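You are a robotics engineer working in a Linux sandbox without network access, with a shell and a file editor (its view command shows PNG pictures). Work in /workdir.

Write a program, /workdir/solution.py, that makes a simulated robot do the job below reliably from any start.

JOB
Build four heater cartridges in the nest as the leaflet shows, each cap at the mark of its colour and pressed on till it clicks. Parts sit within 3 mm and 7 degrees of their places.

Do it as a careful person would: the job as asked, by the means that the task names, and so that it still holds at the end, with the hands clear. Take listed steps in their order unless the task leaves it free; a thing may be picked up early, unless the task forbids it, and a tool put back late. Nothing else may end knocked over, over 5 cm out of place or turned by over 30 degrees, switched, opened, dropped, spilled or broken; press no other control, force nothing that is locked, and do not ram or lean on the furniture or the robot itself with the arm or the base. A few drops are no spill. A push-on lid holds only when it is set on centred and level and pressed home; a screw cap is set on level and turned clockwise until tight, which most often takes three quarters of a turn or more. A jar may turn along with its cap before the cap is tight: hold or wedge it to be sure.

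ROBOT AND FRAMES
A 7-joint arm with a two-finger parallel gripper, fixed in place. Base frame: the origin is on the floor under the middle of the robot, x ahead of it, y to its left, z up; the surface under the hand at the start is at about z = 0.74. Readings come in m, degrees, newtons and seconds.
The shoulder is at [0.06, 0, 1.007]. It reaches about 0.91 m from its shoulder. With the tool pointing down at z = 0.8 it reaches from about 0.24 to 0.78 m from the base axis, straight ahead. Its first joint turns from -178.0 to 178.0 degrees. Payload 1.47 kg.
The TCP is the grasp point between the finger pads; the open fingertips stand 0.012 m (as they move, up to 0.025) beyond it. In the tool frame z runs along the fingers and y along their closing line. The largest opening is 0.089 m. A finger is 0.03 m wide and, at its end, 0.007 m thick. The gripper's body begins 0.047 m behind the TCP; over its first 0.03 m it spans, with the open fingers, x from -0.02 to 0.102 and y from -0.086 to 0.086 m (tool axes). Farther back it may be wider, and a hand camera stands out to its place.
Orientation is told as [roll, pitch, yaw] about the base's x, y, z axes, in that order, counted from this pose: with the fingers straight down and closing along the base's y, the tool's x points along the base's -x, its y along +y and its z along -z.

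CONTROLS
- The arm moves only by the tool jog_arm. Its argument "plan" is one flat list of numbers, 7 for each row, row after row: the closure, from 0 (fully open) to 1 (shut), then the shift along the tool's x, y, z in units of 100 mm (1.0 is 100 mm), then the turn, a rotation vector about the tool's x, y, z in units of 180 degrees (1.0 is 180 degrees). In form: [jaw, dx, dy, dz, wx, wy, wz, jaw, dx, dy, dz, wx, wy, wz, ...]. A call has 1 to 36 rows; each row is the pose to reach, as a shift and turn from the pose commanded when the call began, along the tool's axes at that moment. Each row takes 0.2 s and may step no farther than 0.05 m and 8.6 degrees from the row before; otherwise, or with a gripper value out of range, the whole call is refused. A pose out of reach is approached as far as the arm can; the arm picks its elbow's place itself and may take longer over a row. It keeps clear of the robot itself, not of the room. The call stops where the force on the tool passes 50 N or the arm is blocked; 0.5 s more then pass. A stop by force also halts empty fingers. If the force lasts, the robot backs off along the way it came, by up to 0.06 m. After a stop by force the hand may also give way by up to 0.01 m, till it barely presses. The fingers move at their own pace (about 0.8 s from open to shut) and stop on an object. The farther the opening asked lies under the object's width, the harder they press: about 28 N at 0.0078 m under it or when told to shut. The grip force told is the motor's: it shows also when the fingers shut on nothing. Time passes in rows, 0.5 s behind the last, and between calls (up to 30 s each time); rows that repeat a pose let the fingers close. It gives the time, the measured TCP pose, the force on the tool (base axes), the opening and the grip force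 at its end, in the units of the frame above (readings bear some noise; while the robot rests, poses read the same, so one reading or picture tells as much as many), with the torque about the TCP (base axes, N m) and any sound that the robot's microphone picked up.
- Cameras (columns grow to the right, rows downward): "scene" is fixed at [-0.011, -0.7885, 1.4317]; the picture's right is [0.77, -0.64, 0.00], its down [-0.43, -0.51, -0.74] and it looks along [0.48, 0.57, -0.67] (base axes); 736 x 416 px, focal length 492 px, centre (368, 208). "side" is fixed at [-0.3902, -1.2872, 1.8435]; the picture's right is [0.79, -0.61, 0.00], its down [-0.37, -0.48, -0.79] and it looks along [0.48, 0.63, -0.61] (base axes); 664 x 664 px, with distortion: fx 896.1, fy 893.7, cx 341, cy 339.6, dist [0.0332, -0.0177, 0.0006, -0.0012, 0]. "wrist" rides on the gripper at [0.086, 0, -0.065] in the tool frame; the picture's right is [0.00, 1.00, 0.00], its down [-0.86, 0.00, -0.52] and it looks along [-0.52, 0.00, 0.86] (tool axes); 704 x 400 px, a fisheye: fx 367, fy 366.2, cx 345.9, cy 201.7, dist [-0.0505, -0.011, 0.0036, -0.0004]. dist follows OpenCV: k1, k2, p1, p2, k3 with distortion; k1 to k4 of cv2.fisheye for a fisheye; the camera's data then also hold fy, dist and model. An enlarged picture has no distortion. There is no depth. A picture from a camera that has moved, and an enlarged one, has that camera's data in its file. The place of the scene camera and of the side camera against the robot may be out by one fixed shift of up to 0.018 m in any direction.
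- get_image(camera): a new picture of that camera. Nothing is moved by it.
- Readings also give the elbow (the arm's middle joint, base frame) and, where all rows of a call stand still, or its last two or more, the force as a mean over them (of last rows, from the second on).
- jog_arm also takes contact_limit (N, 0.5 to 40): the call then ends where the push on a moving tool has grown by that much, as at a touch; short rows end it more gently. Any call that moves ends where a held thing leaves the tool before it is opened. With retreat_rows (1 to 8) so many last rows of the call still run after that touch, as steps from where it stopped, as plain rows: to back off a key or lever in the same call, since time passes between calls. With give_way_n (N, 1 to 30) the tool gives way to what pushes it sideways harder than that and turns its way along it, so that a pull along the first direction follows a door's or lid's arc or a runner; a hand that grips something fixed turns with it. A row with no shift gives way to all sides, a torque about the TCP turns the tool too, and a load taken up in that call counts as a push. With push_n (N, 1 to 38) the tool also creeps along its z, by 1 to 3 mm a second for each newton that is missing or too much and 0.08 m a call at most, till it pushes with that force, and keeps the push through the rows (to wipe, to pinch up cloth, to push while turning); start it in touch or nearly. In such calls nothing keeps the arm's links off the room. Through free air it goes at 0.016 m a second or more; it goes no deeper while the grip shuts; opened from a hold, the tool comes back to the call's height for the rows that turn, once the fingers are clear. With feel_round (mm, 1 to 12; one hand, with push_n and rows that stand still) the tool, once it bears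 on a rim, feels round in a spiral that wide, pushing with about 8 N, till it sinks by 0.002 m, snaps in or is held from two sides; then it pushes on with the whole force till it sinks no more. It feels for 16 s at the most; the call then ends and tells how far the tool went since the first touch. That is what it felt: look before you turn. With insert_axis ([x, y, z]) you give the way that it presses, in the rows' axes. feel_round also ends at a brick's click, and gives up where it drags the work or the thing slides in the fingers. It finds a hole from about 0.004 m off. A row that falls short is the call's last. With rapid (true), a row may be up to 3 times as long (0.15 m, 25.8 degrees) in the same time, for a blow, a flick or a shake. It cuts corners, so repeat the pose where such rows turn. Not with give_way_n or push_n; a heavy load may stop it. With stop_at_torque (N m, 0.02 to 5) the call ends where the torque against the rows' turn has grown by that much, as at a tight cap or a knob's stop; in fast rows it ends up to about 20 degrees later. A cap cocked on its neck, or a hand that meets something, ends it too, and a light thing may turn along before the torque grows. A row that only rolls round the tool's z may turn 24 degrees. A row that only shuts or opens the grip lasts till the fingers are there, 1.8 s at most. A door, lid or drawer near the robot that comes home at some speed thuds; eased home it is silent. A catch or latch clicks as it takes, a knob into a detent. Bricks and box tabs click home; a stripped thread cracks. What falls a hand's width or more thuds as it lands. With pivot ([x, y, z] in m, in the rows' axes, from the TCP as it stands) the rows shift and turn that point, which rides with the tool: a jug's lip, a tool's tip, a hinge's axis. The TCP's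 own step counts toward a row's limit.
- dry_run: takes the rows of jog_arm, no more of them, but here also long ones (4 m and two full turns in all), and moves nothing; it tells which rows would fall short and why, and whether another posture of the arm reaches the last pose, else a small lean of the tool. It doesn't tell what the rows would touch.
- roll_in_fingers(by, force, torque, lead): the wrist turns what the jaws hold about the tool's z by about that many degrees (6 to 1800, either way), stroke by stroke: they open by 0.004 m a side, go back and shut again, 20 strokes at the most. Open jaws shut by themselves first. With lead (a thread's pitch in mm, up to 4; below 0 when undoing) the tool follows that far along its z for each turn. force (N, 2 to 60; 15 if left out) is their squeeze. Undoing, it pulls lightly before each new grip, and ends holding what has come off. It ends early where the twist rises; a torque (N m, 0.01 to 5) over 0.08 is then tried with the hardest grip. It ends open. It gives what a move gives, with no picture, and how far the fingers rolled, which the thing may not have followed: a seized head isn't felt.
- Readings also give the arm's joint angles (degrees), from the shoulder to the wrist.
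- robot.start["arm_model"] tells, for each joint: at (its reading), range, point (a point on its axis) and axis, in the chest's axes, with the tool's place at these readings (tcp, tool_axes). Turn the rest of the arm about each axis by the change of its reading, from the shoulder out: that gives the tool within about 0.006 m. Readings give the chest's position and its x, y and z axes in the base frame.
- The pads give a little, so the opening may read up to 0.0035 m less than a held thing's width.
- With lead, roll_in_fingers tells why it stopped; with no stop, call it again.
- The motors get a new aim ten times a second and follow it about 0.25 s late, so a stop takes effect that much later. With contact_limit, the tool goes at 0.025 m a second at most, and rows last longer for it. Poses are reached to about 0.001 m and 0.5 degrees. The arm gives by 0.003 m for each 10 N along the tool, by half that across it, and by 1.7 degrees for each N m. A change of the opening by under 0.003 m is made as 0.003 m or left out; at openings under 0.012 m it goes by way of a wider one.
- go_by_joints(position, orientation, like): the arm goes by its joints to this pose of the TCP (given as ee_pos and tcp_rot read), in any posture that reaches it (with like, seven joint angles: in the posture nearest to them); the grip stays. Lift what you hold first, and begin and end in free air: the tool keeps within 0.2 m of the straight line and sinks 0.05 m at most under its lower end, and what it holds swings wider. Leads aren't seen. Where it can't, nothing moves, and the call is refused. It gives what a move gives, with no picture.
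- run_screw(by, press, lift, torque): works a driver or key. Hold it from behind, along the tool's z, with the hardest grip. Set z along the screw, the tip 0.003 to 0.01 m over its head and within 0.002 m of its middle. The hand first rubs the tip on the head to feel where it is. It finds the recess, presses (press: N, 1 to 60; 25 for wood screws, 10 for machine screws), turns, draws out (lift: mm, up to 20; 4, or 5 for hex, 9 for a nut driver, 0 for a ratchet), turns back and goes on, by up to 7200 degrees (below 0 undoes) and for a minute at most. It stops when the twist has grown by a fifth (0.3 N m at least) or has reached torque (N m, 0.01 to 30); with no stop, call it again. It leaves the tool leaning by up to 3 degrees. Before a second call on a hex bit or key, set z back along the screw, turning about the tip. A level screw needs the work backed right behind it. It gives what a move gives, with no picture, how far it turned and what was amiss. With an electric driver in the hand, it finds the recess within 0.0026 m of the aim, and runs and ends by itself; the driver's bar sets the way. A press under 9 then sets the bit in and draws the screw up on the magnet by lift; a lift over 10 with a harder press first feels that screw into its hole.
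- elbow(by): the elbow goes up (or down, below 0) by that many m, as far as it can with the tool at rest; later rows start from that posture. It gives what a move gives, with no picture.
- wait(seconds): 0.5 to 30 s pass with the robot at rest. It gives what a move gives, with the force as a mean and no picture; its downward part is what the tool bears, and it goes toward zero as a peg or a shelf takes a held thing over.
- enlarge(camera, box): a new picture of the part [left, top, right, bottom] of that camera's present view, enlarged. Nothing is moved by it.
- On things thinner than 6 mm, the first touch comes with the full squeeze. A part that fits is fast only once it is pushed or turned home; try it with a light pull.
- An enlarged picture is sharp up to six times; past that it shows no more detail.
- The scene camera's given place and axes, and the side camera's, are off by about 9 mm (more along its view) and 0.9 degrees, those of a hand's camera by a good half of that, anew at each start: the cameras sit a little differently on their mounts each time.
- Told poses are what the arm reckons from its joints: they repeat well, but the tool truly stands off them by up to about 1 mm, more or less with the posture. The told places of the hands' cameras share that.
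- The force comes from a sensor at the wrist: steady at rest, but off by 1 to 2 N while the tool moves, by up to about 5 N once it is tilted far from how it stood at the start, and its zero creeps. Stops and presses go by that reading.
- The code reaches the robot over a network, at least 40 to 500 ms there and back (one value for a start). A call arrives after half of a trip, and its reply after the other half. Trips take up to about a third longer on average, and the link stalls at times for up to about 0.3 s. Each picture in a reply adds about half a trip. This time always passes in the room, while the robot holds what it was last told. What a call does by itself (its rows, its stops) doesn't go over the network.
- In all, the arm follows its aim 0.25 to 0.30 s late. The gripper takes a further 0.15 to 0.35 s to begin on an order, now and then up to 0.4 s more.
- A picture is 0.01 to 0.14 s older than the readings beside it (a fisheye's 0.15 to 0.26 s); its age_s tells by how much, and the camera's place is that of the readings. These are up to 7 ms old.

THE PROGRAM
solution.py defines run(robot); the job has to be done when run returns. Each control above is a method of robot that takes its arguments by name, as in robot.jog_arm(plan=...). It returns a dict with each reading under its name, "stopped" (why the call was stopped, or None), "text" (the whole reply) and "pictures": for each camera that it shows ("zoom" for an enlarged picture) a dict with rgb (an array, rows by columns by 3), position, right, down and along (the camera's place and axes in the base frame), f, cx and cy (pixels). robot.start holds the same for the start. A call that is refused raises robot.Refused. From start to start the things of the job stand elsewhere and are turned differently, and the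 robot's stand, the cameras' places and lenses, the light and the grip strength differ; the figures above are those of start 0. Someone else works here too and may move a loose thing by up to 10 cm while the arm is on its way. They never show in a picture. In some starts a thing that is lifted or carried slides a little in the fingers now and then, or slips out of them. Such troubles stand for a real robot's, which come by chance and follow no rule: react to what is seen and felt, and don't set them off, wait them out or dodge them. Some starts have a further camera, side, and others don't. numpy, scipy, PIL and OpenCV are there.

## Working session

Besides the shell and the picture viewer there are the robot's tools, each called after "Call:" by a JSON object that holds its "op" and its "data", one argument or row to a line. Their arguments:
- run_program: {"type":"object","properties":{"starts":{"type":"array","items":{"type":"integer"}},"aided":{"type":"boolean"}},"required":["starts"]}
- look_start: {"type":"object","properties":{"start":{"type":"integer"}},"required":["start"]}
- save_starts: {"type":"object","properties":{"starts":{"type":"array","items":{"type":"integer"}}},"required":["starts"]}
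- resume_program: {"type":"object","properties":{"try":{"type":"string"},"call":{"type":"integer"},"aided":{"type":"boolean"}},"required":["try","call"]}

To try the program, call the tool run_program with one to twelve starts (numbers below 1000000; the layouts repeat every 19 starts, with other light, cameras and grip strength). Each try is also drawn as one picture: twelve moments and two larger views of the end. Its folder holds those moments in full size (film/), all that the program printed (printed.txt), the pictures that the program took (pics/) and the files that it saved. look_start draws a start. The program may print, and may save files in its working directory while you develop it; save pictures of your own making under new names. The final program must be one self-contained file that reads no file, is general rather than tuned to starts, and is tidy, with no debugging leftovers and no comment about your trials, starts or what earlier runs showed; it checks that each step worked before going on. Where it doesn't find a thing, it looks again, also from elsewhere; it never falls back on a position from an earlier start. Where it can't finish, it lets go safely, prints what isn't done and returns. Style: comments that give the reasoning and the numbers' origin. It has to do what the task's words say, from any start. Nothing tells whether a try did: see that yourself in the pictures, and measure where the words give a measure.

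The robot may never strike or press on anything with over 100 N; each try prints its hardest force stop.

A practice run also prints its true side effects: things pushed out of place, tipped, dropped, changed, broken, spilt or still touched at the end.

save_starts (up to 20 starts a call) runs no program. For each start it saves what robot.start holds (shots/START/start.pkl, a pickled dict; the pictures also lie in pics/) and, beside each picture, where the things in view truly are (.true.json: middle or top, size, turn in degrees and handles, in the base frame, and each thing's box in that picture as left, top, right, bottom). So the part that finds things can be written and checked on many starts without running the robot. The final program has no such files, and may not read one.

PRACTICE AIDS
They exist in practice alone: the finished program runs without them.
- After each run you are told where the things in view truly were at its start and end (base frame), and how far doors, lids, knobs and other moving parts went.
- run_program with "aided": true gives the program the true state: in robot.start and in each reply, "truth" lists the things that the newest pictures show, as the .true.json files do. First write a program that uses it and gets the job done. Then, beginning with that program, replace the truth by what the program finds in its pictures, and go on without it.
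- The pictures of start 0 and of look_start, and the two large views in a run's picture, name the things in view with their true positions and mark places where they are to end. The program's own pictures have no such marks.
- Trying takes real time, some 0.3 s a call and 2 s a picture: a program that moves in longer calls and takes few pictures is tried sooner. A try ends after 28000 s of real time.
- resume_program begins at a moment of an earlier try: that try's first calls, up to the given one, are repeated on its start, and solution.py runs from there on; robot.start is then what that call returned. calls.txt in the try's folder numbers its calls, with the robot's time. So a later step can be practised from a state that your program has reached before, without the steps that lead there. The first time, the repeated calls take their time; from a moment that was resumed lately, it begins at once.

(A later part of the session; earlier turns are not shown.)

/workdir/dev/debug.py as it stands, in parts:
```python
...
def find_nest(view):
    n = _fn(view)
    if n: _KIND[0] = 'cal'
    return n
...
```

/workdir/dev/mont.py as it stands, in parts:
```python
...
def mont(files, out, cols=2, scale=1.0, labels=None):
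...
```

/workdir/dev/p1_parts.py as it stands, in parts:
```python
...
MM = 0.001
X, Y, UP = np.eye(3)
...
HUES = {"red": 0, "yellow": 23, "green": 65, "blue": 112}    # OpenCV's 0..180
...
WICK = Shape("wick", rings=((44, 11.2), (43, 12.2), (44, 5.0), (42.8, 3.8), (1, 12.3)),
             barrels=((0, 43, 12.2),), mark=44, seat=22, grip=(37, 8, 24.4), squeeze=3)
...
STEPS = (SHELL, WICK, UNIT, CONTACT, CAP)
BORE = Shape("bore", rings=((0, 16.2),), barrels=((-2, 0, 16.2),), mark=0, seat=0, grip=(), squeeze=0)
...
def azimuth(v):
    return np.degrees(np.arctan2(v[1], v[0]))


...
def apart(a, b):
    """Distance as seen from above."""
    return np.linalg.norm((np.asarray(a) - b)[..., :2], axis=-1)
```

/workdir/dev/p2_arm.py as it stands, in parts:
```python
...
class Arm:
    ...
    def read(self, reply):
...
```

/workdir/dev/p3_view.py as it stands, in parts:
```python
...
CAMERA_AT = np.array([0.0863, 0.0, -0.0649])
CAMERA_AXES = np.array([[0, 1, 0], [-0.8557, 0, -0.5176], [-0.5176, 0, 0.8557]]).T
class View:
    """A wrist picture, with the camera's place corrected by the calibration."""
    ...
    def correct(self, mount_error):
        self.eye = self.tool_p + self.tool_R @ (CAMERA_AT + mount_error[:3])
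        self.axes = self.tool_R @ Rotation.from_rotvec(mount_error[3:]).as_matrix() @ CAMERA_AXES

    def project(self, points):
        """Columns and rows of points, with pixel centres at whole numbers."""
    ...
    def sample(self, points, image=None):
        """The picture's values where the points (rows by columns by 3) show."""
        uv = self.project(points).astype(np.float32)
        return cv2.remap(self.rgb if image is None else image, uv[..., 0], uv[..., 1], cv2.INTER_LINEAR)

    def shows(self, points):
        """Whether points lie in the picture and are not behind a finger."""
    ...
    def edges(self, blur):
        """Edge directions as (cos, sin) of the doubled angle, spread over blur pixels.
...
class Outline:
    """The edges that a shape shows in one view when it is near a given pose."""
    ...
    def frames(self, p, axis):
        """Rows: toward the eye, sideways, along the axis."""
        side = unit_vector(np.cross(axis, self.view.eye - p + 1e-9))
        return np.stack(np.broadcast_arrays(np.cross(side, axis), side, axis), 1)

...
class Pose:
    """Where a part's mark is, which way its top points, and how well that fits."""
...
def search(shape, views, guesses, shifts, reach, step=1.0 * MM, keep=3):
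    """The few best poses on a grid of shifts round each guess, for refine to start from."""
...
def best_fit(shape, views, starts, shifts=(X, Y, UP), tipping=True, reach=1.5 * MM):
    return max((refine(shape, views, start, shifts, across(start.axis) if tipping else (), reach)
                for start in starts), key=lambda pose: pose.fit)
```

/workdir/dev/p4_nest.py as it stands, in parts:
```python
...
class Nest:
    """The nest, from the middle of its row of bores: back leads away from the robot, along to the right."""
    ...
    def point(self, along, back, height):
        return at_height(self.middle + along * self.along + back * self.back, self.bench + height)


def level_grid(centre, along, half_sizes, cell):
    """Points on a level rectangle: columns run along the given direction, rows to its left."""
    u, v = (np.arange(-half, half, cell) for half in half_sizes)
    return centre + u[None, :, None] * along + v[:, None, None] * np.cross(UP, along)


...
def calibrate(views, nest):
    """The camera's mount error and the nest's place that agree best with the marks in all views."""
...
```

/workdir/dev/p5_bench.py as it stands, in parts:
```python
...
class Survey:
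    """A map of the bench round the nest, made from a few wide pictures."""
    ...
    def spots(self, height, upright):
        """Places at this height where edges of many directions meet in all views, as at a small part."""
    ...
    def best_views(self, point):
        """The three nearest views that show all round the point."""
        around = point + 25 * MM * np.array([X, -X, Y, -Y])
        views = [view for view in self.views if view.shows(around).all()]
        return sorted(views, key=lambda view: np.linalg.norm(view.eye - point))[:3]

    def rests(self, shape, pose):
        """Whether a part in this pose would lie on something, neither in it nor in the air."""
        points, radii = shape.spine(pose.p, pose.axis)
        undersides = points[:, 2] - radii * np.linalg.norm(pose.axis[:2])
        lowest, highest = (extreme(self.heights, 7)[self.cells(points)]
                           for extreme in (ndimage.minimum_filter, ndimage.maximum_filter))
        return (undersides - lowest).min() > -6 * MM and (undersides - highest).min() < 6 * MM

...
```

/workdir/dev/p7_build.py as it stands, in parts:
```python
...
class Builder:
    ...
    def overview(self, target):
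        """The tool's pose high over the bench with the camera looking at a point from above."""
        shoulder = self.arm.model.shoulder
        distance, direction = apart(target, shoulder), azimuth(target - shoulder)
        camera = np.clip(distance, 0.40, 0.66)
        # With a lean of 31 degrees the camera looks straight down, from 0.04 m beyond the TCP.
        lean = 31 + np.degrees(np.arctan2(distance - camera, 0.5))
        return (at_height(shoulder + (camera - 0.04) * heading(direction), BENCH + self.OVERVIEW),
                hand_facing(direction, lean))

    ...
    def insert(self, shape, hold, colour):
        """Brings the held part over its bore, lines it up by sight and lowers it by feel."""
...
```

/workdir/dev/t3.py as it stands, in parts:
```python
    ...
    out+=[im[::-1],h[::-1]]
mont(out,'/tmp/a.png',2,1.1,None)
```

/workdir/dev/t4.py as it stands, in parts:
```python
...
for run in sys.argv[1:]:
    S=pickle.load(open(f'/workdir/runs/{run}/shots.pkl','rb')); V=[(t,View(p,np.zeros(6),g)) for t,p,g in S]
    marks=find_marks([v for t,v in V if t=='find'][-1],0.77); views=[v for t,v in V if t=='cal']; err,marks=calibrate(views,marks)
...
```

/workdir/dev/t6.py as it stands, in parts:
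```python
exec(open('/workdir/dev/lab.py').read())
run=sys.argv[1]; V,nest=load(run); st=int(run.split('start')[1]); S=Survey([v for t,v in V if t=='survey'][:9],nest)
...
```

```bash
cd /workdir && cat runs/011_start0/log.txt | cut -c1-220 | head -120
```

```text
stock [('shell', [0.63, 0.55, 0.55, 0.53]), ('wick', [0.7, 0.69, 0.66, 0.65]), ('unit', [0.54, 0.51, 0.48, 0.45]), ('contact', [0.57, 0.57, 0.54, 0.53]), ('cap', [0.7, 0.66, 0.65, 0.56])] 11s nest [ 0.4921 -0.1807  0.770
shell blue: at [0.4553 0.0611 0.8118] [0. 0. 1.] fit 0.63 tilt -0 [0. 0. 7.] cost 0.0 
  #1 t65 pick shell fit 0.88 p [0.4541 0.0608 0.8067] off-vertical 0.0 
  #2 t78 held shell fit 0.86 p [ 0.4906 -0.2662  0.8425] off-vertical 0.2 hand [-0.6  0.1  7.2] 
  #3 t78 target bore fit 0.56 p [ 0.4915 -0.2677  0.7701] off-vertical 0.0 
    lowered: short -0.4 aim-bore [-0.4  0. ] err [-0.1 -0. ] f [-1.5  0.9  3.3]  []
  #4 t86 seated shell fit 0.76 p [ 0.4918 -0.2678  0.808 ] off-vertical 0.0 off [-0.2 -0.1 -0.2]
shell green: at [0.4685 0.1695 0.8069] [0. 0. 1.] fit 0.55 tilt -0 [0. 0. 7.] cost 0.0 
  #5 t91 pick shell fit 0.85 p [0.4687 0.1678 0.8064] off-vertical 0.0 
  #6 t104 held shell fit 0.86 p [ 0.4914 -0.2083  0.8429] off-vertical 0.2 hand [-1.1  0.2  7.3] 
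  #7 t104 target bore fit 0.54 p [ 0.4915 -0.2098  0.7701] off-vertical 0.0 
    lowered: short 20.9 aim-bore [-0.5 -0.1] err [-0.  -0.1] f [-0.3  0.1 -0.2] stopped in row 1: the force on the tool  []
  #8 t111 held shell fit 0.86 p [ 0.4928 -0.2103  0.8433] off-vertical 0.5 hand [-1.   0.2  7.3] 
  #9 t111 target bore fit 0.52 p [ 0.4917 -0.21    0.7701] off-vertical 0.0 
    lowered: short 20.2 aim-bore [-0.3 -0.3] err [-0.3  0.4] f [-0.4  0.1 -0.2] stopped in row 1: the force on the tool  []
  #10 t119 held shell fit 0.86 p [ 0.4927 -0.2092  0.8443] off-vertical 0.4 hand [-1.   0.2  7.3] 
  #11 t119 target bore fit 0.53 p [ 0.4915 -0.2097  0.7701] off-vertical 0.0 
    lowered: short -0.3 aim-bore [-1.1  0.4] err [ 0.4 -0.2] f [-1.   0.7  2.6]  []
  #12 t127 seated shell fit 0.79 p [ 0.4916 -0.2104  0.8079] off-vertical 0.0 off [-0.4 -0.7 -0.2]
shell yellow: at [0.4561 0.1167 0.8064] [0. 0. 1.] fit 0.55 tilt -0 [0. 0. 7.] cost 0.0 
  #13 t131 pick shell fit 0.86 p [0.4552 0.1151 0.8057] off-vertical 0.0 
  #14 t144 held shell fit 0.83 p [ 0.4904 -0.1537  0.8446] off-vertical 0.3 hand [-0.7  0.2  7.7] 
  #15 t144 target bore fit 0.54 p [ 0.4916 -0.1517  0.7701] off-vertical 0.0 
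    lowered: short -0.6 aim-bore [-0.5  0. ] err [0.4 0.1] f [-1.1  0.5  3.3]  []
  #16 t152 seated shell fit 0.77 p [ 0.4919 -0.1524  0.808 ] off-vertical 0.0 off [-0.2 -0.7 -0.1]
shell red: at [0.4726 0.2241 0.8062] [0. 0. 1.] fit 0.53 tilt -0 [0. 0. 7.] cost 0.0 
  #17 t157 pick shell fit 0.87 p [0.4721 0.2216 0.8062] off-vertical 0.0 
  #18 t170 held shell fit 0.84 p [ 0.4915 -0.0948  0.8434] off-vertical 0.3 hand [-0.4  0.2  7.3] 
  #19 t170 target bore fit 0.54 p [ 0.4916 -0.0938  0.7701] off-vertical 0.0 
    lowered: short -0.2 aim-bore [-0.6 -0.1] err [-0.1 -0.6] f [-1.7  0.5  3. ]  []
  #20 t179 seated shell fit 0.77 p [ 0.4917 -0.0942  0.8078] off-vertical 0.0 off [-0.4 -0.5 -0.3]
wick blue: at [0.3861 0.1778 0.7908] [0. 0. 1.] fit 0.70 tilt -0 [ 0.  0. 10.] cost 0.0 
  #21 t185 pick wick fit 0.88 p [0.3858 0.1783 0.7888] off-vertical 0.0 
    STOP 191.3 stopped in row 3: the held thing left the tool; the commanded pose is now the measured one
blue wick: the wick is not in the fingers; looking again
    go_by_joints refused
stock [('shell', []), ('wick', [0.65, 0.64, 0.63]), ('unit', [0.51, 0.5, 0.47, 0.47]), ('contact', [0.6, 0.57, 0.56, 0.56]), ('cap', [0.76, 0.71, 0.66, 0.55])] 11s nest [ 0.4921 -0.1807  0.7701] err [ -6.4  -2.9   9.3  1
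wick blue: at [0.3767 0.1253 0.7884] [0. 0. 1.] fit 0.65 tilt -0 [ 0.  0. 10.] cost 0.2 
  #22 t232 pick wick fit 0.88 p [0.377  0.125  0.7884] off-vertical 0.0 
    STOP 238.9 stopped in row 3: the held thing left the tool; the commanded pose is now the measured one
  #23 t245 held wick fit 0.66 p [ 0.4853 -0.2632  0.8575] off-vertical 4.3 hand [-7.8  0.3 16.2] 
  #24 t248 held wick fit 0.66 p [ 0.492  -0.2676  0.8638] off-vertical 0.3 hand [-7.8  0.3 16.2] 
  #25 t248 target shell fit 0.50 p [ 0.4915 -0.2675  0.8081] off-vertical 0.0 
    lowered: short 16.1 aim-bore [-0.4  0.2] err [ 0.6 -0.2] f [-0.3  0.   0.1] stopped in row 1: the force on the tool  []
  #26 t256 held wick fit 0.56 p [ 0.4928 -0.2681  0.8795] off-vertical 3.4 hand [-6.6  0.5  1.1] 
  #27 t258 held wick fit 0.55 p [ 0.4911 -0.2678  0.864 ] off-vertical 0.2 hand [-6.5  0.5  1. ] 
  #28 t258 target shell fit 0.32 p [ 0.4898 -0.267   0.8081] off-vertical 0.0 
    lowered: short 1.5 aim-bore [0. 0.] err [ 0.2 -0.1] f [-0.3 -0.4  1.9]  []
  #29 t267 seated wick fit 0.29 p [ 0.4943 -0.266   0.8165] off-vertical 0.0 off [ 2.3  1.7 24.4]
blue wick: the wick is not in its place; looking again
    go_by_joints refused
stock [('shell', []), ('wick', [0.67, 0.62]), ('unit', [0.52, 0.47, 0.46, 0.46]), ('contact', [0.58, 0.57, 0.55, 0.52]), ('cap', [0.73, 0.7, 0.65, 0.58])] 12s nest [ 0.4921 -0.1807  0.7701] err [ -6.4  -2.9   9.3  11.4 -
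wick blue: at [0.386  0.1786 0.7887] [0. 0. 1.] fit 0.67 tilt -0 [ 0.  0. 10.] cost 0.0 
  #30 t310 pick wick fit 0.88 p [0.3862 0.1789 0.7889] off-vertical 0.0 
  #31 t322 held wick fit 0.66 p [ 0.4862 -0.2663  0.8575] off-vertical 4.0 hand [-6.7  0.3 15.4] 
  #32 t326 held wick fit 0.65 p [ 0.4917 -0.2676  0.8644] off-vertical 0.1 hand [-6.6  0.4 15.3] 
  #33 t326 target shell fit 0.49 p [ 0.4915 -0.2672  0.8081] off-vertical 0.0 
    lowered: short 23.4 aim-bore [-0.5  0.5] err [ 0.4 -0.5] f [-0.3  0.5 -0.5] stopped in row 1: the force on the tool  []
  #34 t333 held wick fit 0.60 p [ 0.4883 -0.2642  0.8719] off-vertical 11.0 hand [-10.6   0.4   7.8] 
blue wick: the wick is not in the fingers; looking again
    go_by_joints refused
stock [('shell', []), ('wick', [0.67, 0.62]), ('unit', [0.5, 0.48, 0.48, 0.4]), ('contact', [0.59, 0.56, 0.56, 0.56]), ('cap', [0.74, 0.69, 0.67, 0.56])] 11s nest [ 0.4921 -0.1807  0.7701] err [ -6.4  -2.9   9.3  11.4 -1
wick blue: at [0.3964 0.2316 0.7893] [0. 0. 1.] fit 0.67 tilt -0 [ 0.  0. 10.] cost 0.0 
  #35 t378 pick wick fit 0.87 p [0.3964 0.2313 0.7887] off-vertical 0.0 
    STOP 383.8 stopped in row 3: the held thing left the tool; the commanded pose is now the measured one
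    STOP 385.2 stopped in row 2: the held thing left the tool; the commanded pose is now the measured one
blue wick: the wick is not in the fingers; looking again
    go_by_joints refused
stock [('shell', []), ('wick', [0.66, 0.59]), ('unit', [0.51, 0.5, 0.47, 0.39]), ('contact', [0.56, 0.55, 0.54, 0.5]), ('cap', [0.72, 0.68, 0.65, 0.55])] 11s nest [ 0.4921 -0.1807  0.7701] err [ -6.4  -2.9   9.3  11.4 -1
wick blue: at [0.3961 0.2312 0.7889] [0. 0. 1.] fit 0.66 tilt -0 [ 0.  0. 10.] cost 0.0 
  #36 t430 pick wick fit 0.86 p [0.3965 0.2312 0.7887] off-vertical 0.0 
    STOP 436.4 stopped in row 3: the held thing left the tool; the commanded pose is now the measured one
  #37 t443 held wick fit 0.65 p [ 0.4882 -0.2631  0.8585] off-vertical 3.0 hand [-5.6  0.4 15.1] 
blue wick: the wick is not in the fingers; looking again
    go_by_joints refused
stock [('shell', []), ('wick', [0.61, 0.34]), ('unit', [0.52, 0.5, 0.4, 0.39]), ('contact', [0.61, 0.58, 0.55, 0.53]), ('cap', [0.75, 0.7, 0.66, 0.58])] 12s nest [ 0.4921 -0.1807  0.7701] err [ -6.4  -2.9   9.3  11.4 -12
wick blue: at [ 0.5227 -0.3164  0.7848] [0. 0. 1.] fit 0.61 tilt -0 [ 0.  0. 10.] cost 0.0 
  #38 t488 pick wick fit 0.85 p [ 0.5224 -0.3165  0.7844] off-vertical 0.0 
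  #39 t498 held wick fit 0.65 p [ 0.4859 -0.2653  0.8582] off-vertical 3.5 hand [-6.5  0.4 15.8] 
  #40 t502 held wick fit 0.66 p [ 0.4928 -0.2676  0.8644] off-vertical 0.4 hand [-6.4  0.4 15.7] 
  #41 t502 target shell fit 0.50 p [ 0.4913 -0.2676  0.8081] off-vertical 0.0 
    lowered: short 23.1 aim-bore [-0.7  0.1] err [ 1.  -0.4] f [-0.5  0.3  0.1] stopped in row 1: the force on the tool  []
blue wick: the wick is not in the fingers; looking again
    go_by_joints refused
stock [('shell', []), ('wick', []), ('unit', [0.53, 0.51, 0.46, 0.42]), ('contact', [0.59, 0.57, 0.56, 0.56]), ('cap', [0.75, 0.69, 0.67, 0.6])] 11s nest [ 0.4921 -0.1807  0.7701] err [ -6.4  -2.9   9.3  11.4 -12.9   0.6
    go_by_joints refused
stock [('shell', []), ('wick', []), ('unit', [0.5, 0.49, 0.46, 0.4]), ('contact', [0.57, 0.56, 0.56, 0.52]), ('cap', [0.74, 0.67, 0.65, 0.58])] 10s nest [ 0.4921 -0.1807  0.7701] err [ -6.4  -2.9   9.3  11.4 -12.9   0.6]
stock [('shell', []), ('wick', [0.71, 0.46, 0.4, 0.36, 0.32, 0.27]), ('unit', [0.49, 0.46, 0.45, 0.43]), ('contact', [0.59, 0.57, 0.54, 0.53]), ('cap', [0.74, 0.7, 0.65, 0.61])] 19s nest [ 0.4921 -0.1807  0.7701] err [ -
wick blue: at [0.3765 0.0709 0.7881] [0. 0. 1.] fit 0.71 tilt -0 [ 0.  0. 10.] cost 0.3 
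  #42 t624 pick wick fit 0.88 p [0.3766 0.0708 0.7886] off-vertical 0.0 
blue wick: the wick is not in the fingers; looking again
    go_by_joints refused
stock [('shell', []), ('wick', []), ('unit', [0.52, 0.49, 0.45, 0.4]), ('contact', [0.59, 0.56, 0.56, 0.54]), ('cap', [0.76, 0.7, 0.68, 0.54])] 11s nest [ 0.4921 -0.1807  0.7701] err [ -6.4  -2.9   9.3  11.4 -12.9   0.6]
Not done: the blue wick is not in after 7 attempts
```

View /workdir/runs/011_start0/film.png

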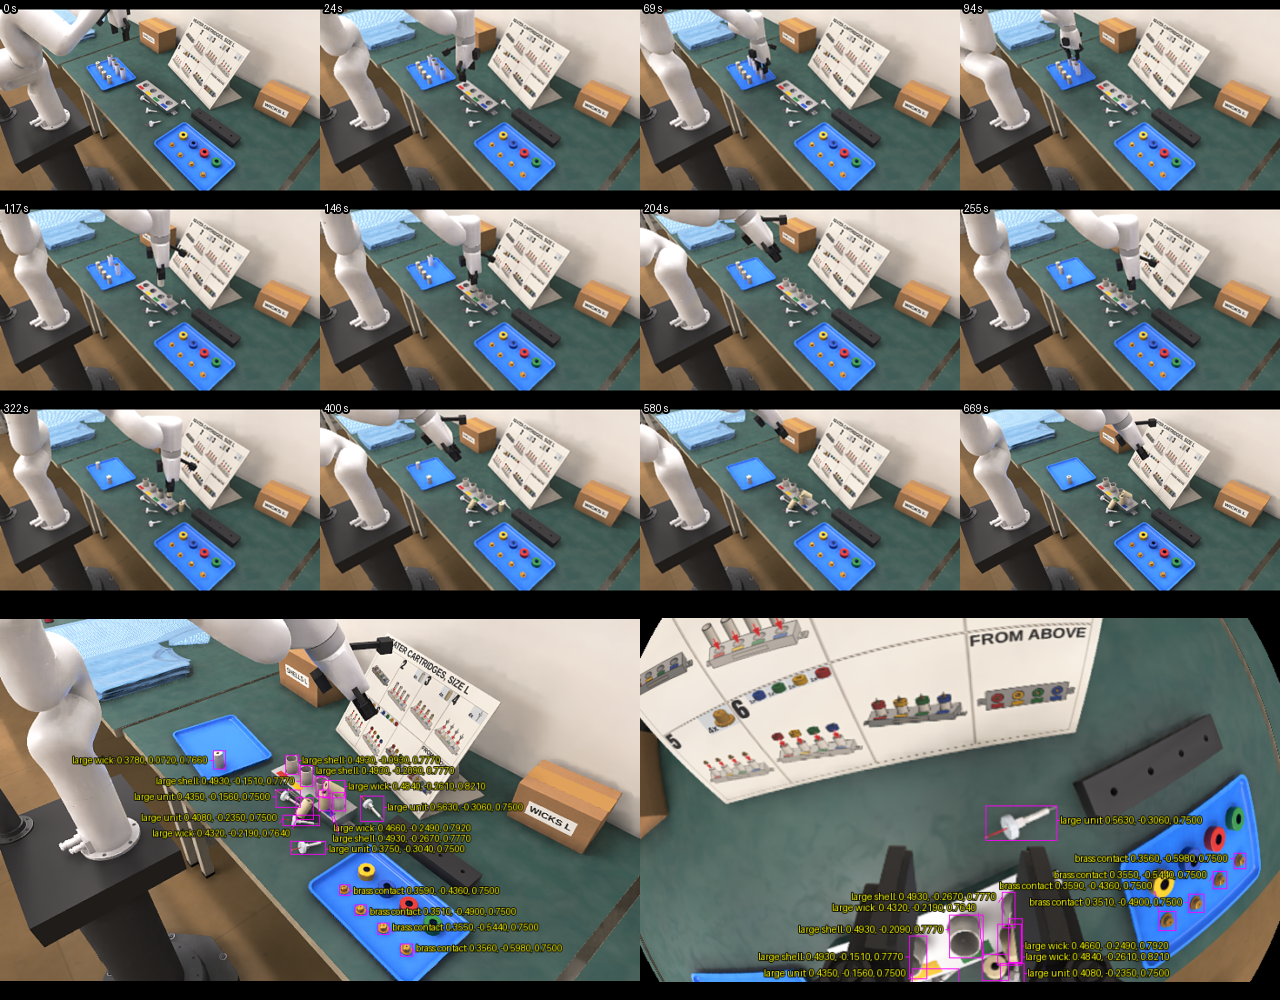

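```bash
cd /workdir && cat > dev/lab.py <<'EOF'
import pickle,json,glob,time,sys,os
sys.path.insert(0,'/workdir/dev')
for n in sorted(glob.glob('/workdir/dev/p[0-9]_*.py')): exec(compile(open(n).read(),n,'exec'))
from mont import mont
np.set_printoptions(suppress=True,linewidth=170,precision=4,legacy='1.25')
SH={s.name:s for s in STEPS+(BORE,)}
def truth(st): return json.load(open(f'/workdir/shots/{st%19}/pics/000_side.true.json'))['things']
def rundir(run): return glob.glob(f'/workdir/runs/{int(run):03d}_*')[0] if str(run).isdigit() else f'/workdir/runs/{run}'
class Run:
    def __init__(s,run):
        s.dir=rundir(run); s.S=pickle.load(open(s.dir+'/shots.pkl','rb')); s.fits={d['n']:d for k,d,g in s.S if k=='fit'}; s.cache={}
        s.err=[d['err'] for k,d,g in s.S if k!='fit' and 'err' in d][-1]
    def view(s,i):
        if i not in s.cache:
            k,d,g=s.S[i]; d=dict(d)
            if d['rgb'].ndim<3: d['rgb']=cv2.imdecode(d['rgb'],1)
            s.cache[i]=View(d,s.err,g)
        return s.cache[i]
    def views(s,kind): return [s.view(i) for i,(k,d,g) in enumerate(s.S) if k==kind]
    def fit(s,n):
        f=s.fits[n]; return SH[f['shape']],[s.view(i) for i in f['views']],Pose(f['p'],f['axis'],f['fit'])
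    def show(s,ns,out='/tmp/a.png',cols=3,scale=0.6,edges=False):
        ims=[];labels=[]
        for n in ns:
            sh,vs,pose=s.fit(n)
            for v in vs: ims.append(draw(sh,v,pose,edges=edges)); labels.append(f"#{n} {s.fits[n]['tag']} {pose.fit:.2f}")
        if os.path.exists(out): os.remove(out)
        mont(ims,out,cols,scale,labels)
def load(run):
    S=pickle.load(open(rundir(run)+'/shots.pkl','rb')); V=[(t,View(dict(p,rgb=p['rgb'] if p['rgb'].ndim==3 else cv2.imdecode(p['rgb'],1)),np.zeros(6),g)) for t,p,g in S if t in('find','cal','survey')][:30]
    nest=find_nest([v for t,v in V if t=='find'][-1]); err,nest=calibrate([v for t,v in V if t in('cal','survey')][:17],nest)
    for t,v in V: v.correct(err)
    return V,nest
def draw(shape,v,pose,im=None,col=(0,0,255),edges=True):
    if im is None:
        im=v.rgb[...,::-1].copy()
        if edges:
            v.edges(1); e=np.linalg.norm(v.edge_maps['thin'],axis=2); im=np.maximum(im,(e*200).astype(np.uint8)[...,None]*np.array([1,1,0],np.uint8))
    o=Outline(shape,v,pose.p,pose.axis,1e-3); uv=v.project(pose.p+o.local@o.frames(pose.p[None],pose.axis[None])[0])
    for u in uv: cv2.circle(im,(int(u[0]*16),int(u[1]*16)),22 if o.scale>2500 else 8,col,-1,cv2.LINE_AA,4)
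    return im
EOF
cat dev/mont.py; python3 -c "
exec(open('dev/lab.py').read())
r=Run(11); r.show([2,3,21,23,25,26],scale=0.7)
"; grep -n "" runs/011_start0/calls.txt | sed -n 125,150p | cut -c1-200
```

```text
import sys, cv2, numpy as np
def mont(files, out, cols=2, scale=1.0, labels=None):
    ims=[cv2.imread(f) if isinstance(f,str) else f for f in files]
    ims=[cv2.resize(i,None,fx=scale,fy=scale,interpolation=cv2.INTER_AREA if scale<1 else cv2.INTER_CUBIC) for i in ims]
    h=max(i.shape[0] for i in ims); w=max(i.shape[1] for i in ims)
    rows=(len(ims)+cols-1)//cols
    M=np.zeros((rows*h,cols*w,3),np.uint8)
    for k,i in enumerate(ims):
        r,c=divmod(k,cols); M[r*h:r*h+i.shape[0],c*w:c*w+i.shape[1]]=i
        l=labels[k] if labels else (files[k][-28:] if isinstance(files[k],str) else str(k))
        cv2.putText(M,l,(c*w+3,r*h+14),0,0.45,(0,255,255),1)
    cv2.imwrite(out,M)
if __name__=='__main__':
    mont(sys.argv[4:],sys.argv[1],int(sys.argv[2]),float(sys.argv[3]))
125:125 193.5 s jog_arm
126:126 194.8 s jog_arm
127:127 196.4 s go_by_joints
128:128 196.6 s get_image
129:129 198.3 s go_by_joints
130:130 198.6 s get_image
131:131 200.2 s go_by_joints
132:132 200.4 s get_image
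133:133 204.4 s jog_arm
134:134 204.6 s get_image
135:135 206.4 s go_by_joints
136:136 206.7 s get_image
137:137 208.6 s jog_arm
138:138 209.0 s get_image
139:139 210.8 s go_by_joints
140:140 211.0 s get_image
141:141 213.3 s go_by_joints
142:142 213.6 s get_image
143:143 215.1 s go_by_joints
144:144 215.3 s get_image
145:145 229.1 s jog_arm
146:146 231.3 s go_by_joints
147:147 232.5 s jog_arm
148:148 232.7 s enlarge
149:149 234.2 s jog_arm
150:150 236.1 s jog_arm
```

View /tmp/a.png

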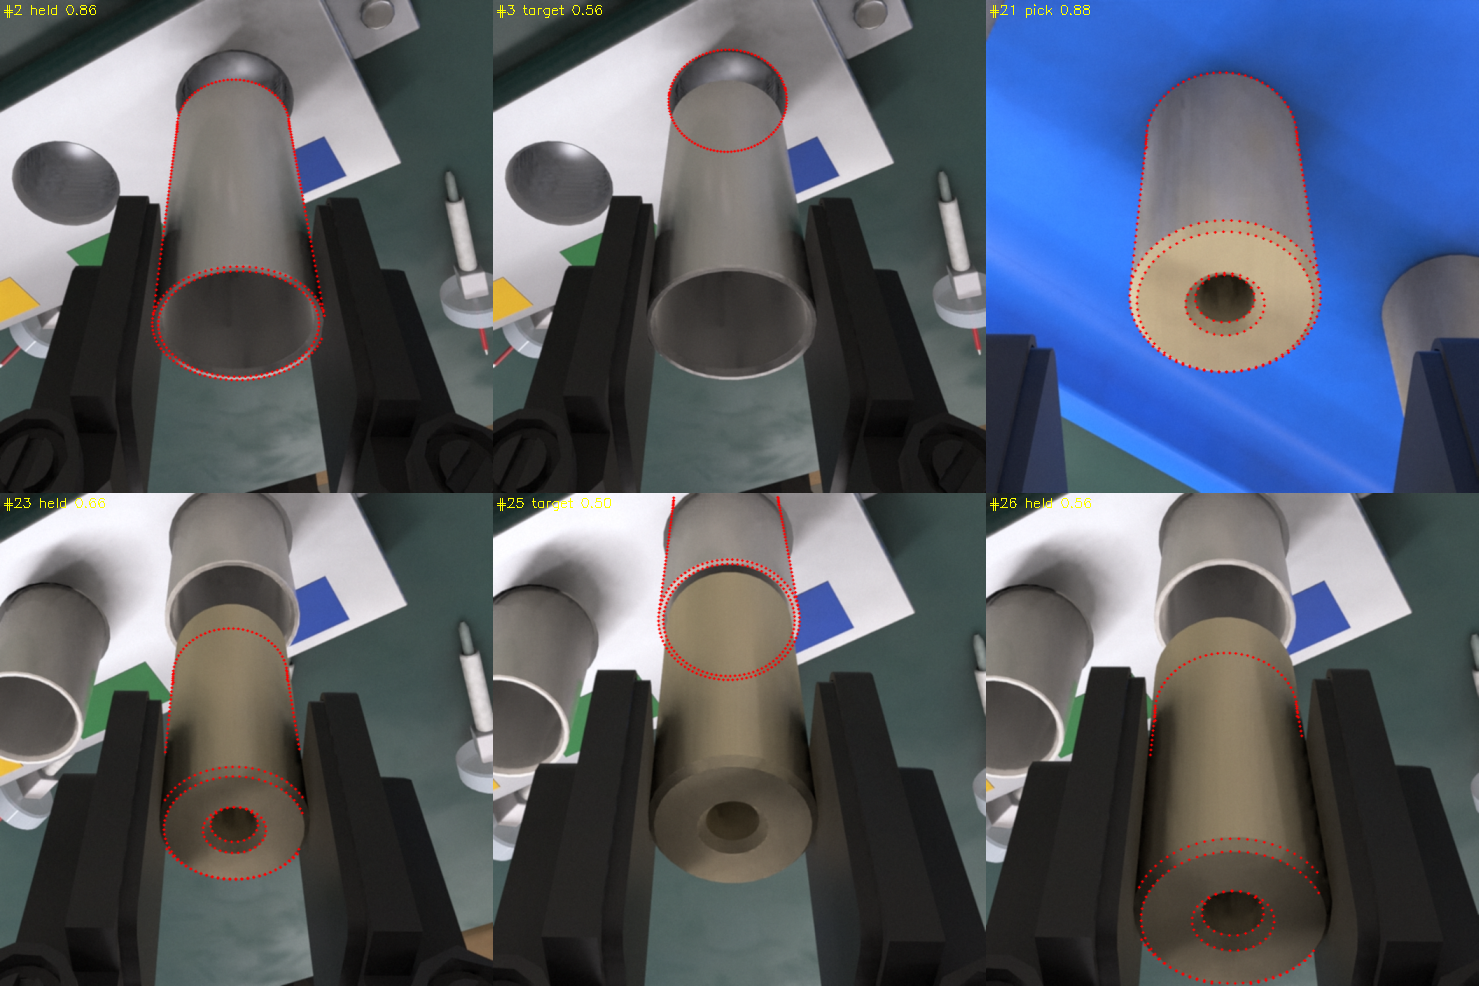

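```bash
cd /workdir && cat dev/e2.py dev/e3.py | cut -c1-220; ls runs; grep -h -i "wick\|gap" runs/00[2-5]*/printed.txt | head -40 | cut -c1-200
```

```text
def run(robot):
    a=Arm(robot)
    N=np.array([0.48,-0.178,0.77])
    joints_to(a,[0.45,-0.15,1.0],down(180))
    for yaw,lean,dist,off in [(0,0,0.26,0),(0,-25,0.22,0),(0,20,0.24,0),(50,0,0.26,0),(95,-15,0.27,-5),(140,-10,0.27,-5),(70,10,0.27,0),(0,-10,0.18,-10),(-60,-10,0.25,-10),(-130,-10,0.25,-10),(-60,10,0.25,0)]:
        R=down(160+yaw,lean); a.go(aim(N,R,dist,off),R,hold=2); P=a.pic(tag='cal'); print((a.R.T@(P['position']-a.p)*1e3).round(1))
    # bore
    B=[0.488,-0.148,0.77]
    for lean in (-25,10):
        R=down(160,lean); a.go(aim(B,R,0.16,-10),R); zoom_at(a,B,0.026,'bore')
    T=robot.start['truth']
    def th(n,i): return np.array([t['centre'] for t in T if n in t['name']][i])
    for n,i,dz,half in [('unit',1,0,0.05),('contact',0,0,0.025),('wick',3,0.02,0.03),('shell',3,0.02,0.03)]:
        X=th(n,i)+[0,0,dz]
        for yaw,lean,off in [(0,-15,-16),(0,15,0)] if n!='unit' else [(0,-15,-12),(45,15,0),(-60,15,0)]:
            R=down(160+yaw,lean); p=aim(X,R,0.17,off); p[2]=max(p[2],X[2]+0.05); a.go(a.cp+[0,0,max(0,0.9-a.cp[2])]); a.go([p[0],p[1],0.9],R); a.go(p,R); zoom_at(a,X,half,n)
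    a.go(a.cp+[0,0,0.08])
    R=down(160,-15); a.go(aim([0.43,-0.5,0.75],R,0.3,-5),R); a.pic(tag='tray')
    a.save()
def vert(a,z,**k): return a.go([a.cp[0],a.cp[1],z],**k)
def J(mm): return 1-mm/89.
def show(r): print('   ',r['ee_pos'],r['force'],r['moment'],r['finger_gap'],r['grasp_force'],[l for l in r['text'].split('\n') if l.split(':')[0] not in ('t','ee_pos','tcp_rot','force','moment','finger_gap','grasp_force'
def hand(a,tag,z=0.02,h=0.03): zoom_at(a,a.p+a.R@[0,0,z],h,tag)
def zoom_at(a,X,half,tag=''):
    P=dict(a.r.start['pictures']['wrist']); A=CAMA@Rot.from_rotvec(np.radians([0.7,-0.63,-0.08])).as_matrix().T@a.R.T
    P.update(position=a.p+a.R@(CAMP+[-0.007,-0.003,0.0097]),right=A[0],down=A[1],along=A[2])
    u=proj(P,X)[0]; h=half/np.linalg.norm(np.array(X)-P['position'])*P['f']; u[1]=np.clip(u[1],h,400-h)
    return a.pic(box=[float(u[0]-h),float(u[1]-h),float(u[0]+h),float(u[1]+h)],tag=tag)
def run(robot):
    a=Arm(robot); R=down(180)
    joints_to(a,[0.40,-0.04,0.90],R)
    for w in (70,45,29,13,3):
        vert(a,0.775,jaw=J(w),hold=3); show(vert(a,0.745,contact_limit=3))
    vert(a,0.88)
    B=np.array([0.4921+0.0009,-0.1518+0.0004])
    for name,xy,top,w,zend in (('shell',(0.4553,0.0613),0.806,29,0.80),('wick',(0.3775,0.0713),0.788,24,0.80)):
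        a.go([*xy,0.88],jaw=J(w+14)); vert(a,top+0.04); zoom_at(a,[*xy,top],0.03,name)
        vert(a,top+0.007); show(a.go(a.cp,jaw=1,hold=2)); vert(a,0.89); hand(a,name,0.03,0.04)
        a.go([*B,0.89]); hand(a,name,0.04,0.045); show(vert(a,zend,contact_limit=5)); show(a.go(a.cp,jaw=J(w+10),hold=2)); vert(a,0.88); zoom_at(a,[*B,0.81],0.03,name)
    # unit
    tip=np.array([0.4146+0.0009,-0.3130+.0004,0.7411]); wr=np.array([0.3328+.0009,-0.2967+.0004,0.7593]); u=(wr-tip)/np.linalg.norm(wr-tip); D=tip+0.0573*u
    yaw=np.degrees(np.arctan2(-u[1],-u[0])); Rg=down(yaw,12)
    joints_to(a,[D[0],D[1],0.9],Rg)
    off=np.array([-0.003,0,0.0155]); g=D-Rg@off
    a.go(g+[0,0,0.04],jaw=J(40)); zoom_at(a,D,0.05,'unit'); show(a.go(g,contact_limit=4)); show(a.go(a.cp,jaw=1,hold=2)); vert(a,0.90); hand(a,'unit',0.016,0.035)
    ut=Rg.T@u; beta=np.degrees(np.arccos(-ut[2])); print('beta',beta,ut)
    Ri=down(180,-beta); print(Ri@ut)
    p=np.array([*B,0.885])-Ri@off
    joints_to(a,p+[-0.06,0,0.04],Ri); hand(a,'unit',0.016,0.03); a.pic('scene'); a.pic('side')
    a.go(p); hand(a,'unit',0.016,0.03)
    show(vert(a,p[2]-0.07,contact_limit=4)); hand(a,'unit',0.016,0.03); a.pic('scene',[300,130,420,230])
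    show(a.go(a.cp,jaw=J(33),hold=2)); hand(a,'unit',0.016,0.03); a.go(a.cp+[-0.03,0,0.04]); a.go([B[0],B[1],0.89],R); zoom_at(a,[*B,0.82],0.025,'unit')
    a.go([B[0],B[1],0.89],down(100)); zoom_at(a,[*B,0.82],0.025,'unit')
    a.save()
001_start0
003_start0
005_start0
006_start0
007_start0
008_start0
009_start0
010_start10
010_start14
010_start15
010_start8
011_start0
go t 1.9 err mm [-0.1 -0.3 -0.1] deg [-0.09 -0.1   0.17] f [-0.7  0.1 -0.2] gap 0.0889 0.2 None []
finger_gap: 0.0889
go t 5.8 err mm [-0.1  0.  -0.2] deg [0.2 0.1 0.1] f [-0.3  0.3  0.2] gap 0.0889 0.0 None []
go t 8.1 err mm [0.  0.2 0.1] deg [-0.2  0.3  0.1] f [-0.3  0.1  0.1] gap 0.0707 0.0 None []
go t 10.6 err mm [0.  0.2 0.1] deg [-0.2  0.3  0.1] f [-0.3  0.2 -0.1] gap 0.0528 0.0 None []
go t 13.0 err mm [0.  0.2 0.1] deg [-0.2  0.3  0.1] f [-0.3  0.  -0.1] gap 0.0441 0.1 None []
go t 15.3 err mm [0.  0.2 0.1] deg [-0.2  0.3  0.1] f [-0.3  0.1 -0.2] gap 0.0361 0.2 None []
go t 17.6 err mm [0.  0.2 0.1] deg [-0.2  0.3  0.1] f [-0.3  0.1 -0.1] gap 0.027 0.0 None []
go t 19.9 err mm [0.  0.2 0.1] deg [-0.1  0.3  0.1] f [-0.2  0.1 -0.1] gap 0.0179 0.0 None []
go t 22.1 err mm [0.  0.2 0.1] deg [-0.1  0.3  0.1] f [-0.2  0.1 -0.1] gap 0.008 0.1 None []
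go t 24.4 err mm [0.  0.2 0.1] deg [-0.1  0.3  0.1] f [-0.4  0.1 -0.1] gap 0.0 22.0 None []
go t 2.3 err mm [-0.4  0.1  0.2] deg [ 0.   0.  -0.1] f [-0.6  0.1  0. ] gap 0.0889 0.2 None []
go t 4.5 err mm [0.1 0.6 0.7] deg [-0.09 -0.    0.24] f [-0.2  0.   0.3] gap 0.0889 0.1 None []
go t 7.3 err mm [-0.   0.5  0.2] deg [-0.19  0.3  -0.07] f [-0.9  0.   0.1] gap 0.0889 0.0 None []
go t 9.0 err mm [-32.6  22.9 -23.7] deg [  5.8  -11.5  -30.37] f [-0.4  0.3 -0.3] gap 0.0889 0.1 None []
go t 10.4 err mm [-60.  -26.6 -44.4] deg [ 23.09 -17.5  -73.37] f [-0.4  0.4  0. ] gap 0.0889 0.1 None []
go t 11.8 err mm [-62.6 -10.8 -45.1] deg [  25.68   -7.68 -117.59] f [ 0.1  0.  -0.6] gap 0.0889 0.1 None []
go t 13.0 err mm [-46.5 -10.4 -43.3] deg [  37.6     2.58 -155.18] f [-0.7  0.5 -0.2] gap 0.0889 0.0 None []
go t 16.9 err mm [-91.1 144.5 -51.7] deg [  37.71    2.81 -155.18] f [-0.4  0.2 -0.4] gap 0.0889 0.0 None []
go t 20.8 err mm [-110.8  -18.7  -59.5] deg [  37.62    2.78 -155.19] f [-0.4  0.4 -0.3] gap 0.0889 0.0 None []
go t 22.4 err mm [-141.3  -83.5  -68.8] deg [  37.29    2.6  -155.35] f [-0.5  0.4 -0.1] gap 0.0889 0.0 None []
```

```bash
cd /workdir && cat > /tmp/t.py <<'EOF'
exec(open('dev/lab.py').read())
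from scipy.optimize import minimize
r=Run(11)
for n in (23,24,31,37,39):
    sh,(v,),pose=r.fit(n); R=v.tool_R
    p0=v.tool_p+R@np.array([0,0,0.0105]); ax=-R[:,2]
    o=Outline(sh,v,p0,ax,0.8e-3); fr=o.frames(p0[None],ax[None])[0]; loc=(o.local@fr)@R  # tool frame offsets
    def score(x,blur):
        pts=v.tool_p+((np.array([0,0,0.0105])+x[:3]*1e-3)+loc*(1+x[3:6]/20))@R.T
        f=v.sample(pts[None],v.edges(blur*o.scale)); return -np.clip((f[0]*o.normals).sum(1),-.3,1).mean()
    best=None
    for sy in(-1,-2,-3):
        x=np.array([0,0,0,0,sy,0.])
        for blur in(1e-3,.5e-3,.25e-3):
            x=minimize(score,x,args=(blur,),method='Nelder-Mead',options=dict(initial_simplex=x+np.r_[np.zeros((1,6)),np.eye(6)*blur*1e3],maxfev=1500)).x
        s=score(x,.2e-3)
        if best is None or s<best[0]: best=(s,x)
    print(n,'gap',v.gap,'fit',-round(best[0],2),'shift',best[1][:3].round(2),'scale',(1+best[1][3:]/20).round(3))
EOF
python3 /tmp/t.py
```

```text
23 gap 0.022 fit 0.78 shift [-1.22  0.12  0.14] scale [1.013 0.911 0.999]
24 gap 0.022 fit 0.76 shift [-0.67  0.06 -0.37] scale [1.009 0.91  1.093]
31 gap 0.022 fit 0.79 shift [-0.78  0.1  -0.05] scale [1.014 0.915 1.005]
37 gap 0.0217 fit 0.79 shift [-0.01  0.11 -0.19] scale [1.008 0.916 1.   ]
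39 gap 0.022 fit 0.79 shift [-0.18  0.07 -0.08] scale [1.006 0.905 0.988]
```

```bash
cd /workdir && cat > /tmp/t.py <<'EOF'
exec(open('dev/lab.py').read())
r=Run(11); V,nest=load(11)
sv=r.views('survey'); print(len(sv))
S=Survey(sv[9:18],nest)
T=np.array([0.3765,0.0709,0.788])
sp=S.spots(0.046,True); d=apart(sp,T); print(len(sp),np.sort(d)[:3])
spot=sp[np.argmin(d)]; vs=S.best_views(spot); print(len(vs))
rough=[]
for s in sp:
    vs=S.best_views(s)
    if len(vs)>1: rough.append((search(WICK,vs[:2],[Pose(s,UP)],(X,Y),16*MM,2.5*MM,keep=1)[0],vs))
rough.sort(key=lambda t:-t[0].fit)
for k,(p,vs) in enumerate(rough[:40]):
    b=best_fit(WICK,vs,[p],tipping=False,reach=3*MM)
    if b.fit>.3 or apart(p.p,T)<.02: print(k,p.p,round(p.fit,2),b.p,round(b.fit,2),S.rests(WICK,b))
EOF
python3 /tmp/t.py
```

```text
90
89 [0.0039 0.0464 0.0541]
1
0 [0.3855 0.1794 0.7861] 0.69 [0.3857 0.1788 0.7882] 0.64 True
1 [0.3961 0.2324 0.7861] 0.66 [0.3963 0.2321 0.7877] 0.63 True
2 [0.375  0.1249 0.7861] 0.61 [0.3767 0.1253 0.7884] 0.65 True
3 [ 0.4845 -0.2097  0.7861] 0.37 [ 0.4922 -0.2095  0.8093] 0.46 True
5 [ 0.492  -0.2082  0.7861] 0.29 [ 0.4922 -0.2095  0.8093] 0.47 True
6 [ 0.4922 -0.1032  0.7861] 0.27 [ 0.4914 -0.0941  0.8086] 0.45 True
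9 [ 0.4922 -0.1012  0.7861] 0.25 [ 0.4914 -0.094   0.8086] 0.45 True
16 [ 0.3537 -0.4885  0.7861] 0.22 [ 0.3498 -0.4902  0.7473] 0.31 False
```

```bash
cd /workdir && cat > /tmp/t.py <<'EOF'
exec(open('dev/lab.py').read())
r=Run(11); V,nest=load(11)
sv=r.views('survey')[:9]
ims=[]
g=level_grid(nest.point(0.04,0.03,0.03),nest.along,(0.62,0.4),0.005)
for gap in (0.089,0.034,0.0):
    cnt=0
    for v in sv:
        v.gap=gap
        cnt=cnt+np.all([v.shows(g+0.025*d) for d in (X,-X,Y,-Y)],0)
    im=cv2.applyColorMap((np.minimum(cnt,5)*50).astype(np.uint8),cv2.COLORMAP_JET)[::-1].copy()
    im=cv2.resize(im,None,fx=2,fy=2,interpolation=cv2.INTER_NEAREST)
    for st in range(19):
        T=truth(st)
    ims.append(im)
S=Survey(sv,nest)
os.path.exists('/tmp/a.png') and os.remove('/tmp/a.png')
h=cv2.resize(((S.heights-S.nest.bench)*4000).clip(0,255).astype(np.uint8)[::-1],ims[0].shape[1::-1])
mont(ims+[cv2.cvtColor(h,cv2.COLOR_GRAY2BGR)],'/tmp/a.png',2,1.0,['89','34','0','h'])
EOF
python3 /tmp/t.py
```

```text
(no output)
```

View /tmp/a.png

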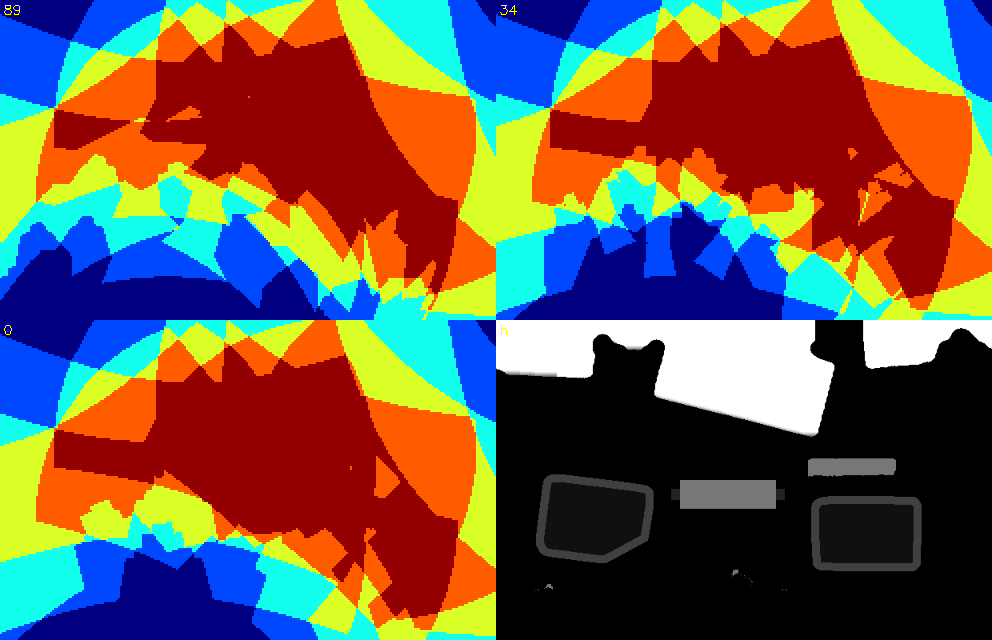

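```bash
cd /workdir && cat > /tmp/t.py <<'EOF'
exec(open('dev/lab.py').read())
nests=[]
for run in ('011_start0','010_start8','010_start10','010_start14','010_start15'):
    V,nest=load(run); nests.append(nest); lens=V[0][1].picture; print(run,nest.middle,azimuth(nest.back))
pickle.dump(([(n.middle,n.back) for n in nests],lens),open('/tmp/nests.pkl','wb'))
EOF
python3 /tmp/t.py
cat > /tmp/t2.py <<'EOF'
exec(open('dev/lab.py').read())
N,lens=pickle.load(open('/tmp/nests.pkl','rb'))
class B: 
    OVERVIEW=0.30
    class arm:
        class model: shoulder=np.array([0.06,0,1.007])
ims=[]
T=((-0.14,0.1),(-0.38,0.05),(-0.38,-0.16),(-0.18,-0.17),(0.02,-0.17),(0.22,-0.17),(0.45,-0.14),(0.5,0.1),(0.3,0.12),(0.08,0.1))
for m,b in N:
    nest=Nest(m,b,list(HUES)); g=level_grid(nest.point(0.04,0.03,0.03),nest.along,(0.62,0.4),0.005); cnt=0
    for u,v in T:
        p,R=Builder.overview(B,nest.point(u,v,0)); right,down,along=(R@CAMERA_AXES).T
        w=View(dict(lens,position=p+R@CAMERA_AT,right=right,down=down,along=along),np.zeros(6),0.089)
        cnt=cnt+(np.all([w.shows(g+0.025*d) for d in (X,-X,Y,-Y)],0)&(np.linalg.norm(g-w.eye,axis=2)<0.5))
    im=cv2.applyColorMap((np.minimum(cnt,5)*50).astype(np.uint8),cv2.COLORMAP_JET)
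    uu,vv=(g-m)@nest.along,(g-m)@nest.back
    im[(np.abs(vv+0.25)<.003)|(np.abs(vv-0.2)<.003)|(np.abs(apart(g,B.arm.model.shoulder)-0.25)<.003)|((np.abs(uu)<.12)&(np.abs(vv)<.03))]=255
    ims.append(cv2.resize(im[::-1],None,fx=2,fy=2,interpolation=cv2.INTER_NEAREST))
os.remove('/tmp/a.png'); mont(ims,'/tmp/a.png',3,0.8)
EOF
python3 /tmp/t2.py
```

```text
011_start0 [ 0.4921 -0.1807  0.7701] -0.07371775027356332
010_start8 [ 0.4938 -0.1296  0.7697] -0.0012550797297076447
010_start10 [0.4752 0.2921 0.7697] 45.00094451263931
010_start14 [0.4392 0.3285 0.7696] 45.04003110428102
010_start15 [0.511  0.2555 0.7707] 44.919486933298764
```

View /tmp/a.png

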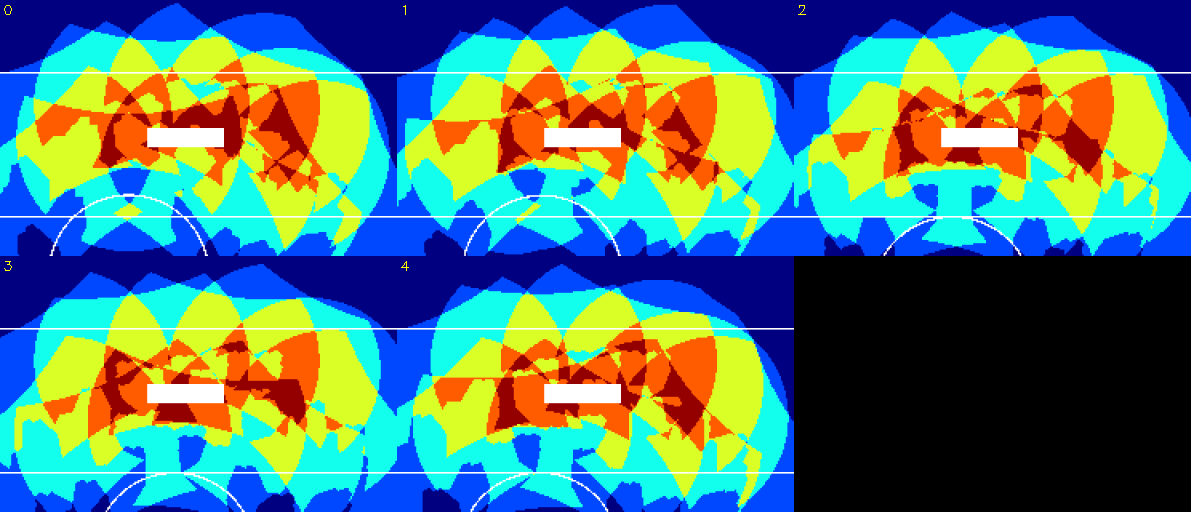

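```bash
cd /workdir && python3 - <<'EOF'
s=open('dev/p7_build.py').read()
s=s.replace("""        # With a lean of 31 degrees the camera looks straight down, from 0.04 m beyond the TCP.
        lean = 31 + np.degrees(np.arctan2(distance - camera, 0.5))
""","""        # With a lean of 31 degrees the camera looks straight down, from 0.04 m beyond the TCP and
        # 0.4 m over the bench. 8 degrees less keep the point away from the fingers in the picture.
        lean = 23 + np.degrees(np.arctan2(distance - camera, 0.4))
""")
open('dev/p7_build.py','w').write(s)
EOF
sed -i 's/^T=.*/T=((-0.14,0.14),(-0.38,0.08),(-0.36,-0.14),(-0.2,-0.19),(-0.04,-0.21),(0.14,-0.19),(0.42,-0.14),(0.52,0.12),(0.3,0.16),(0.08,0.14))/' /tmp/t2.py; python3 /tmp/t2.py
```

```text
(no output)
```

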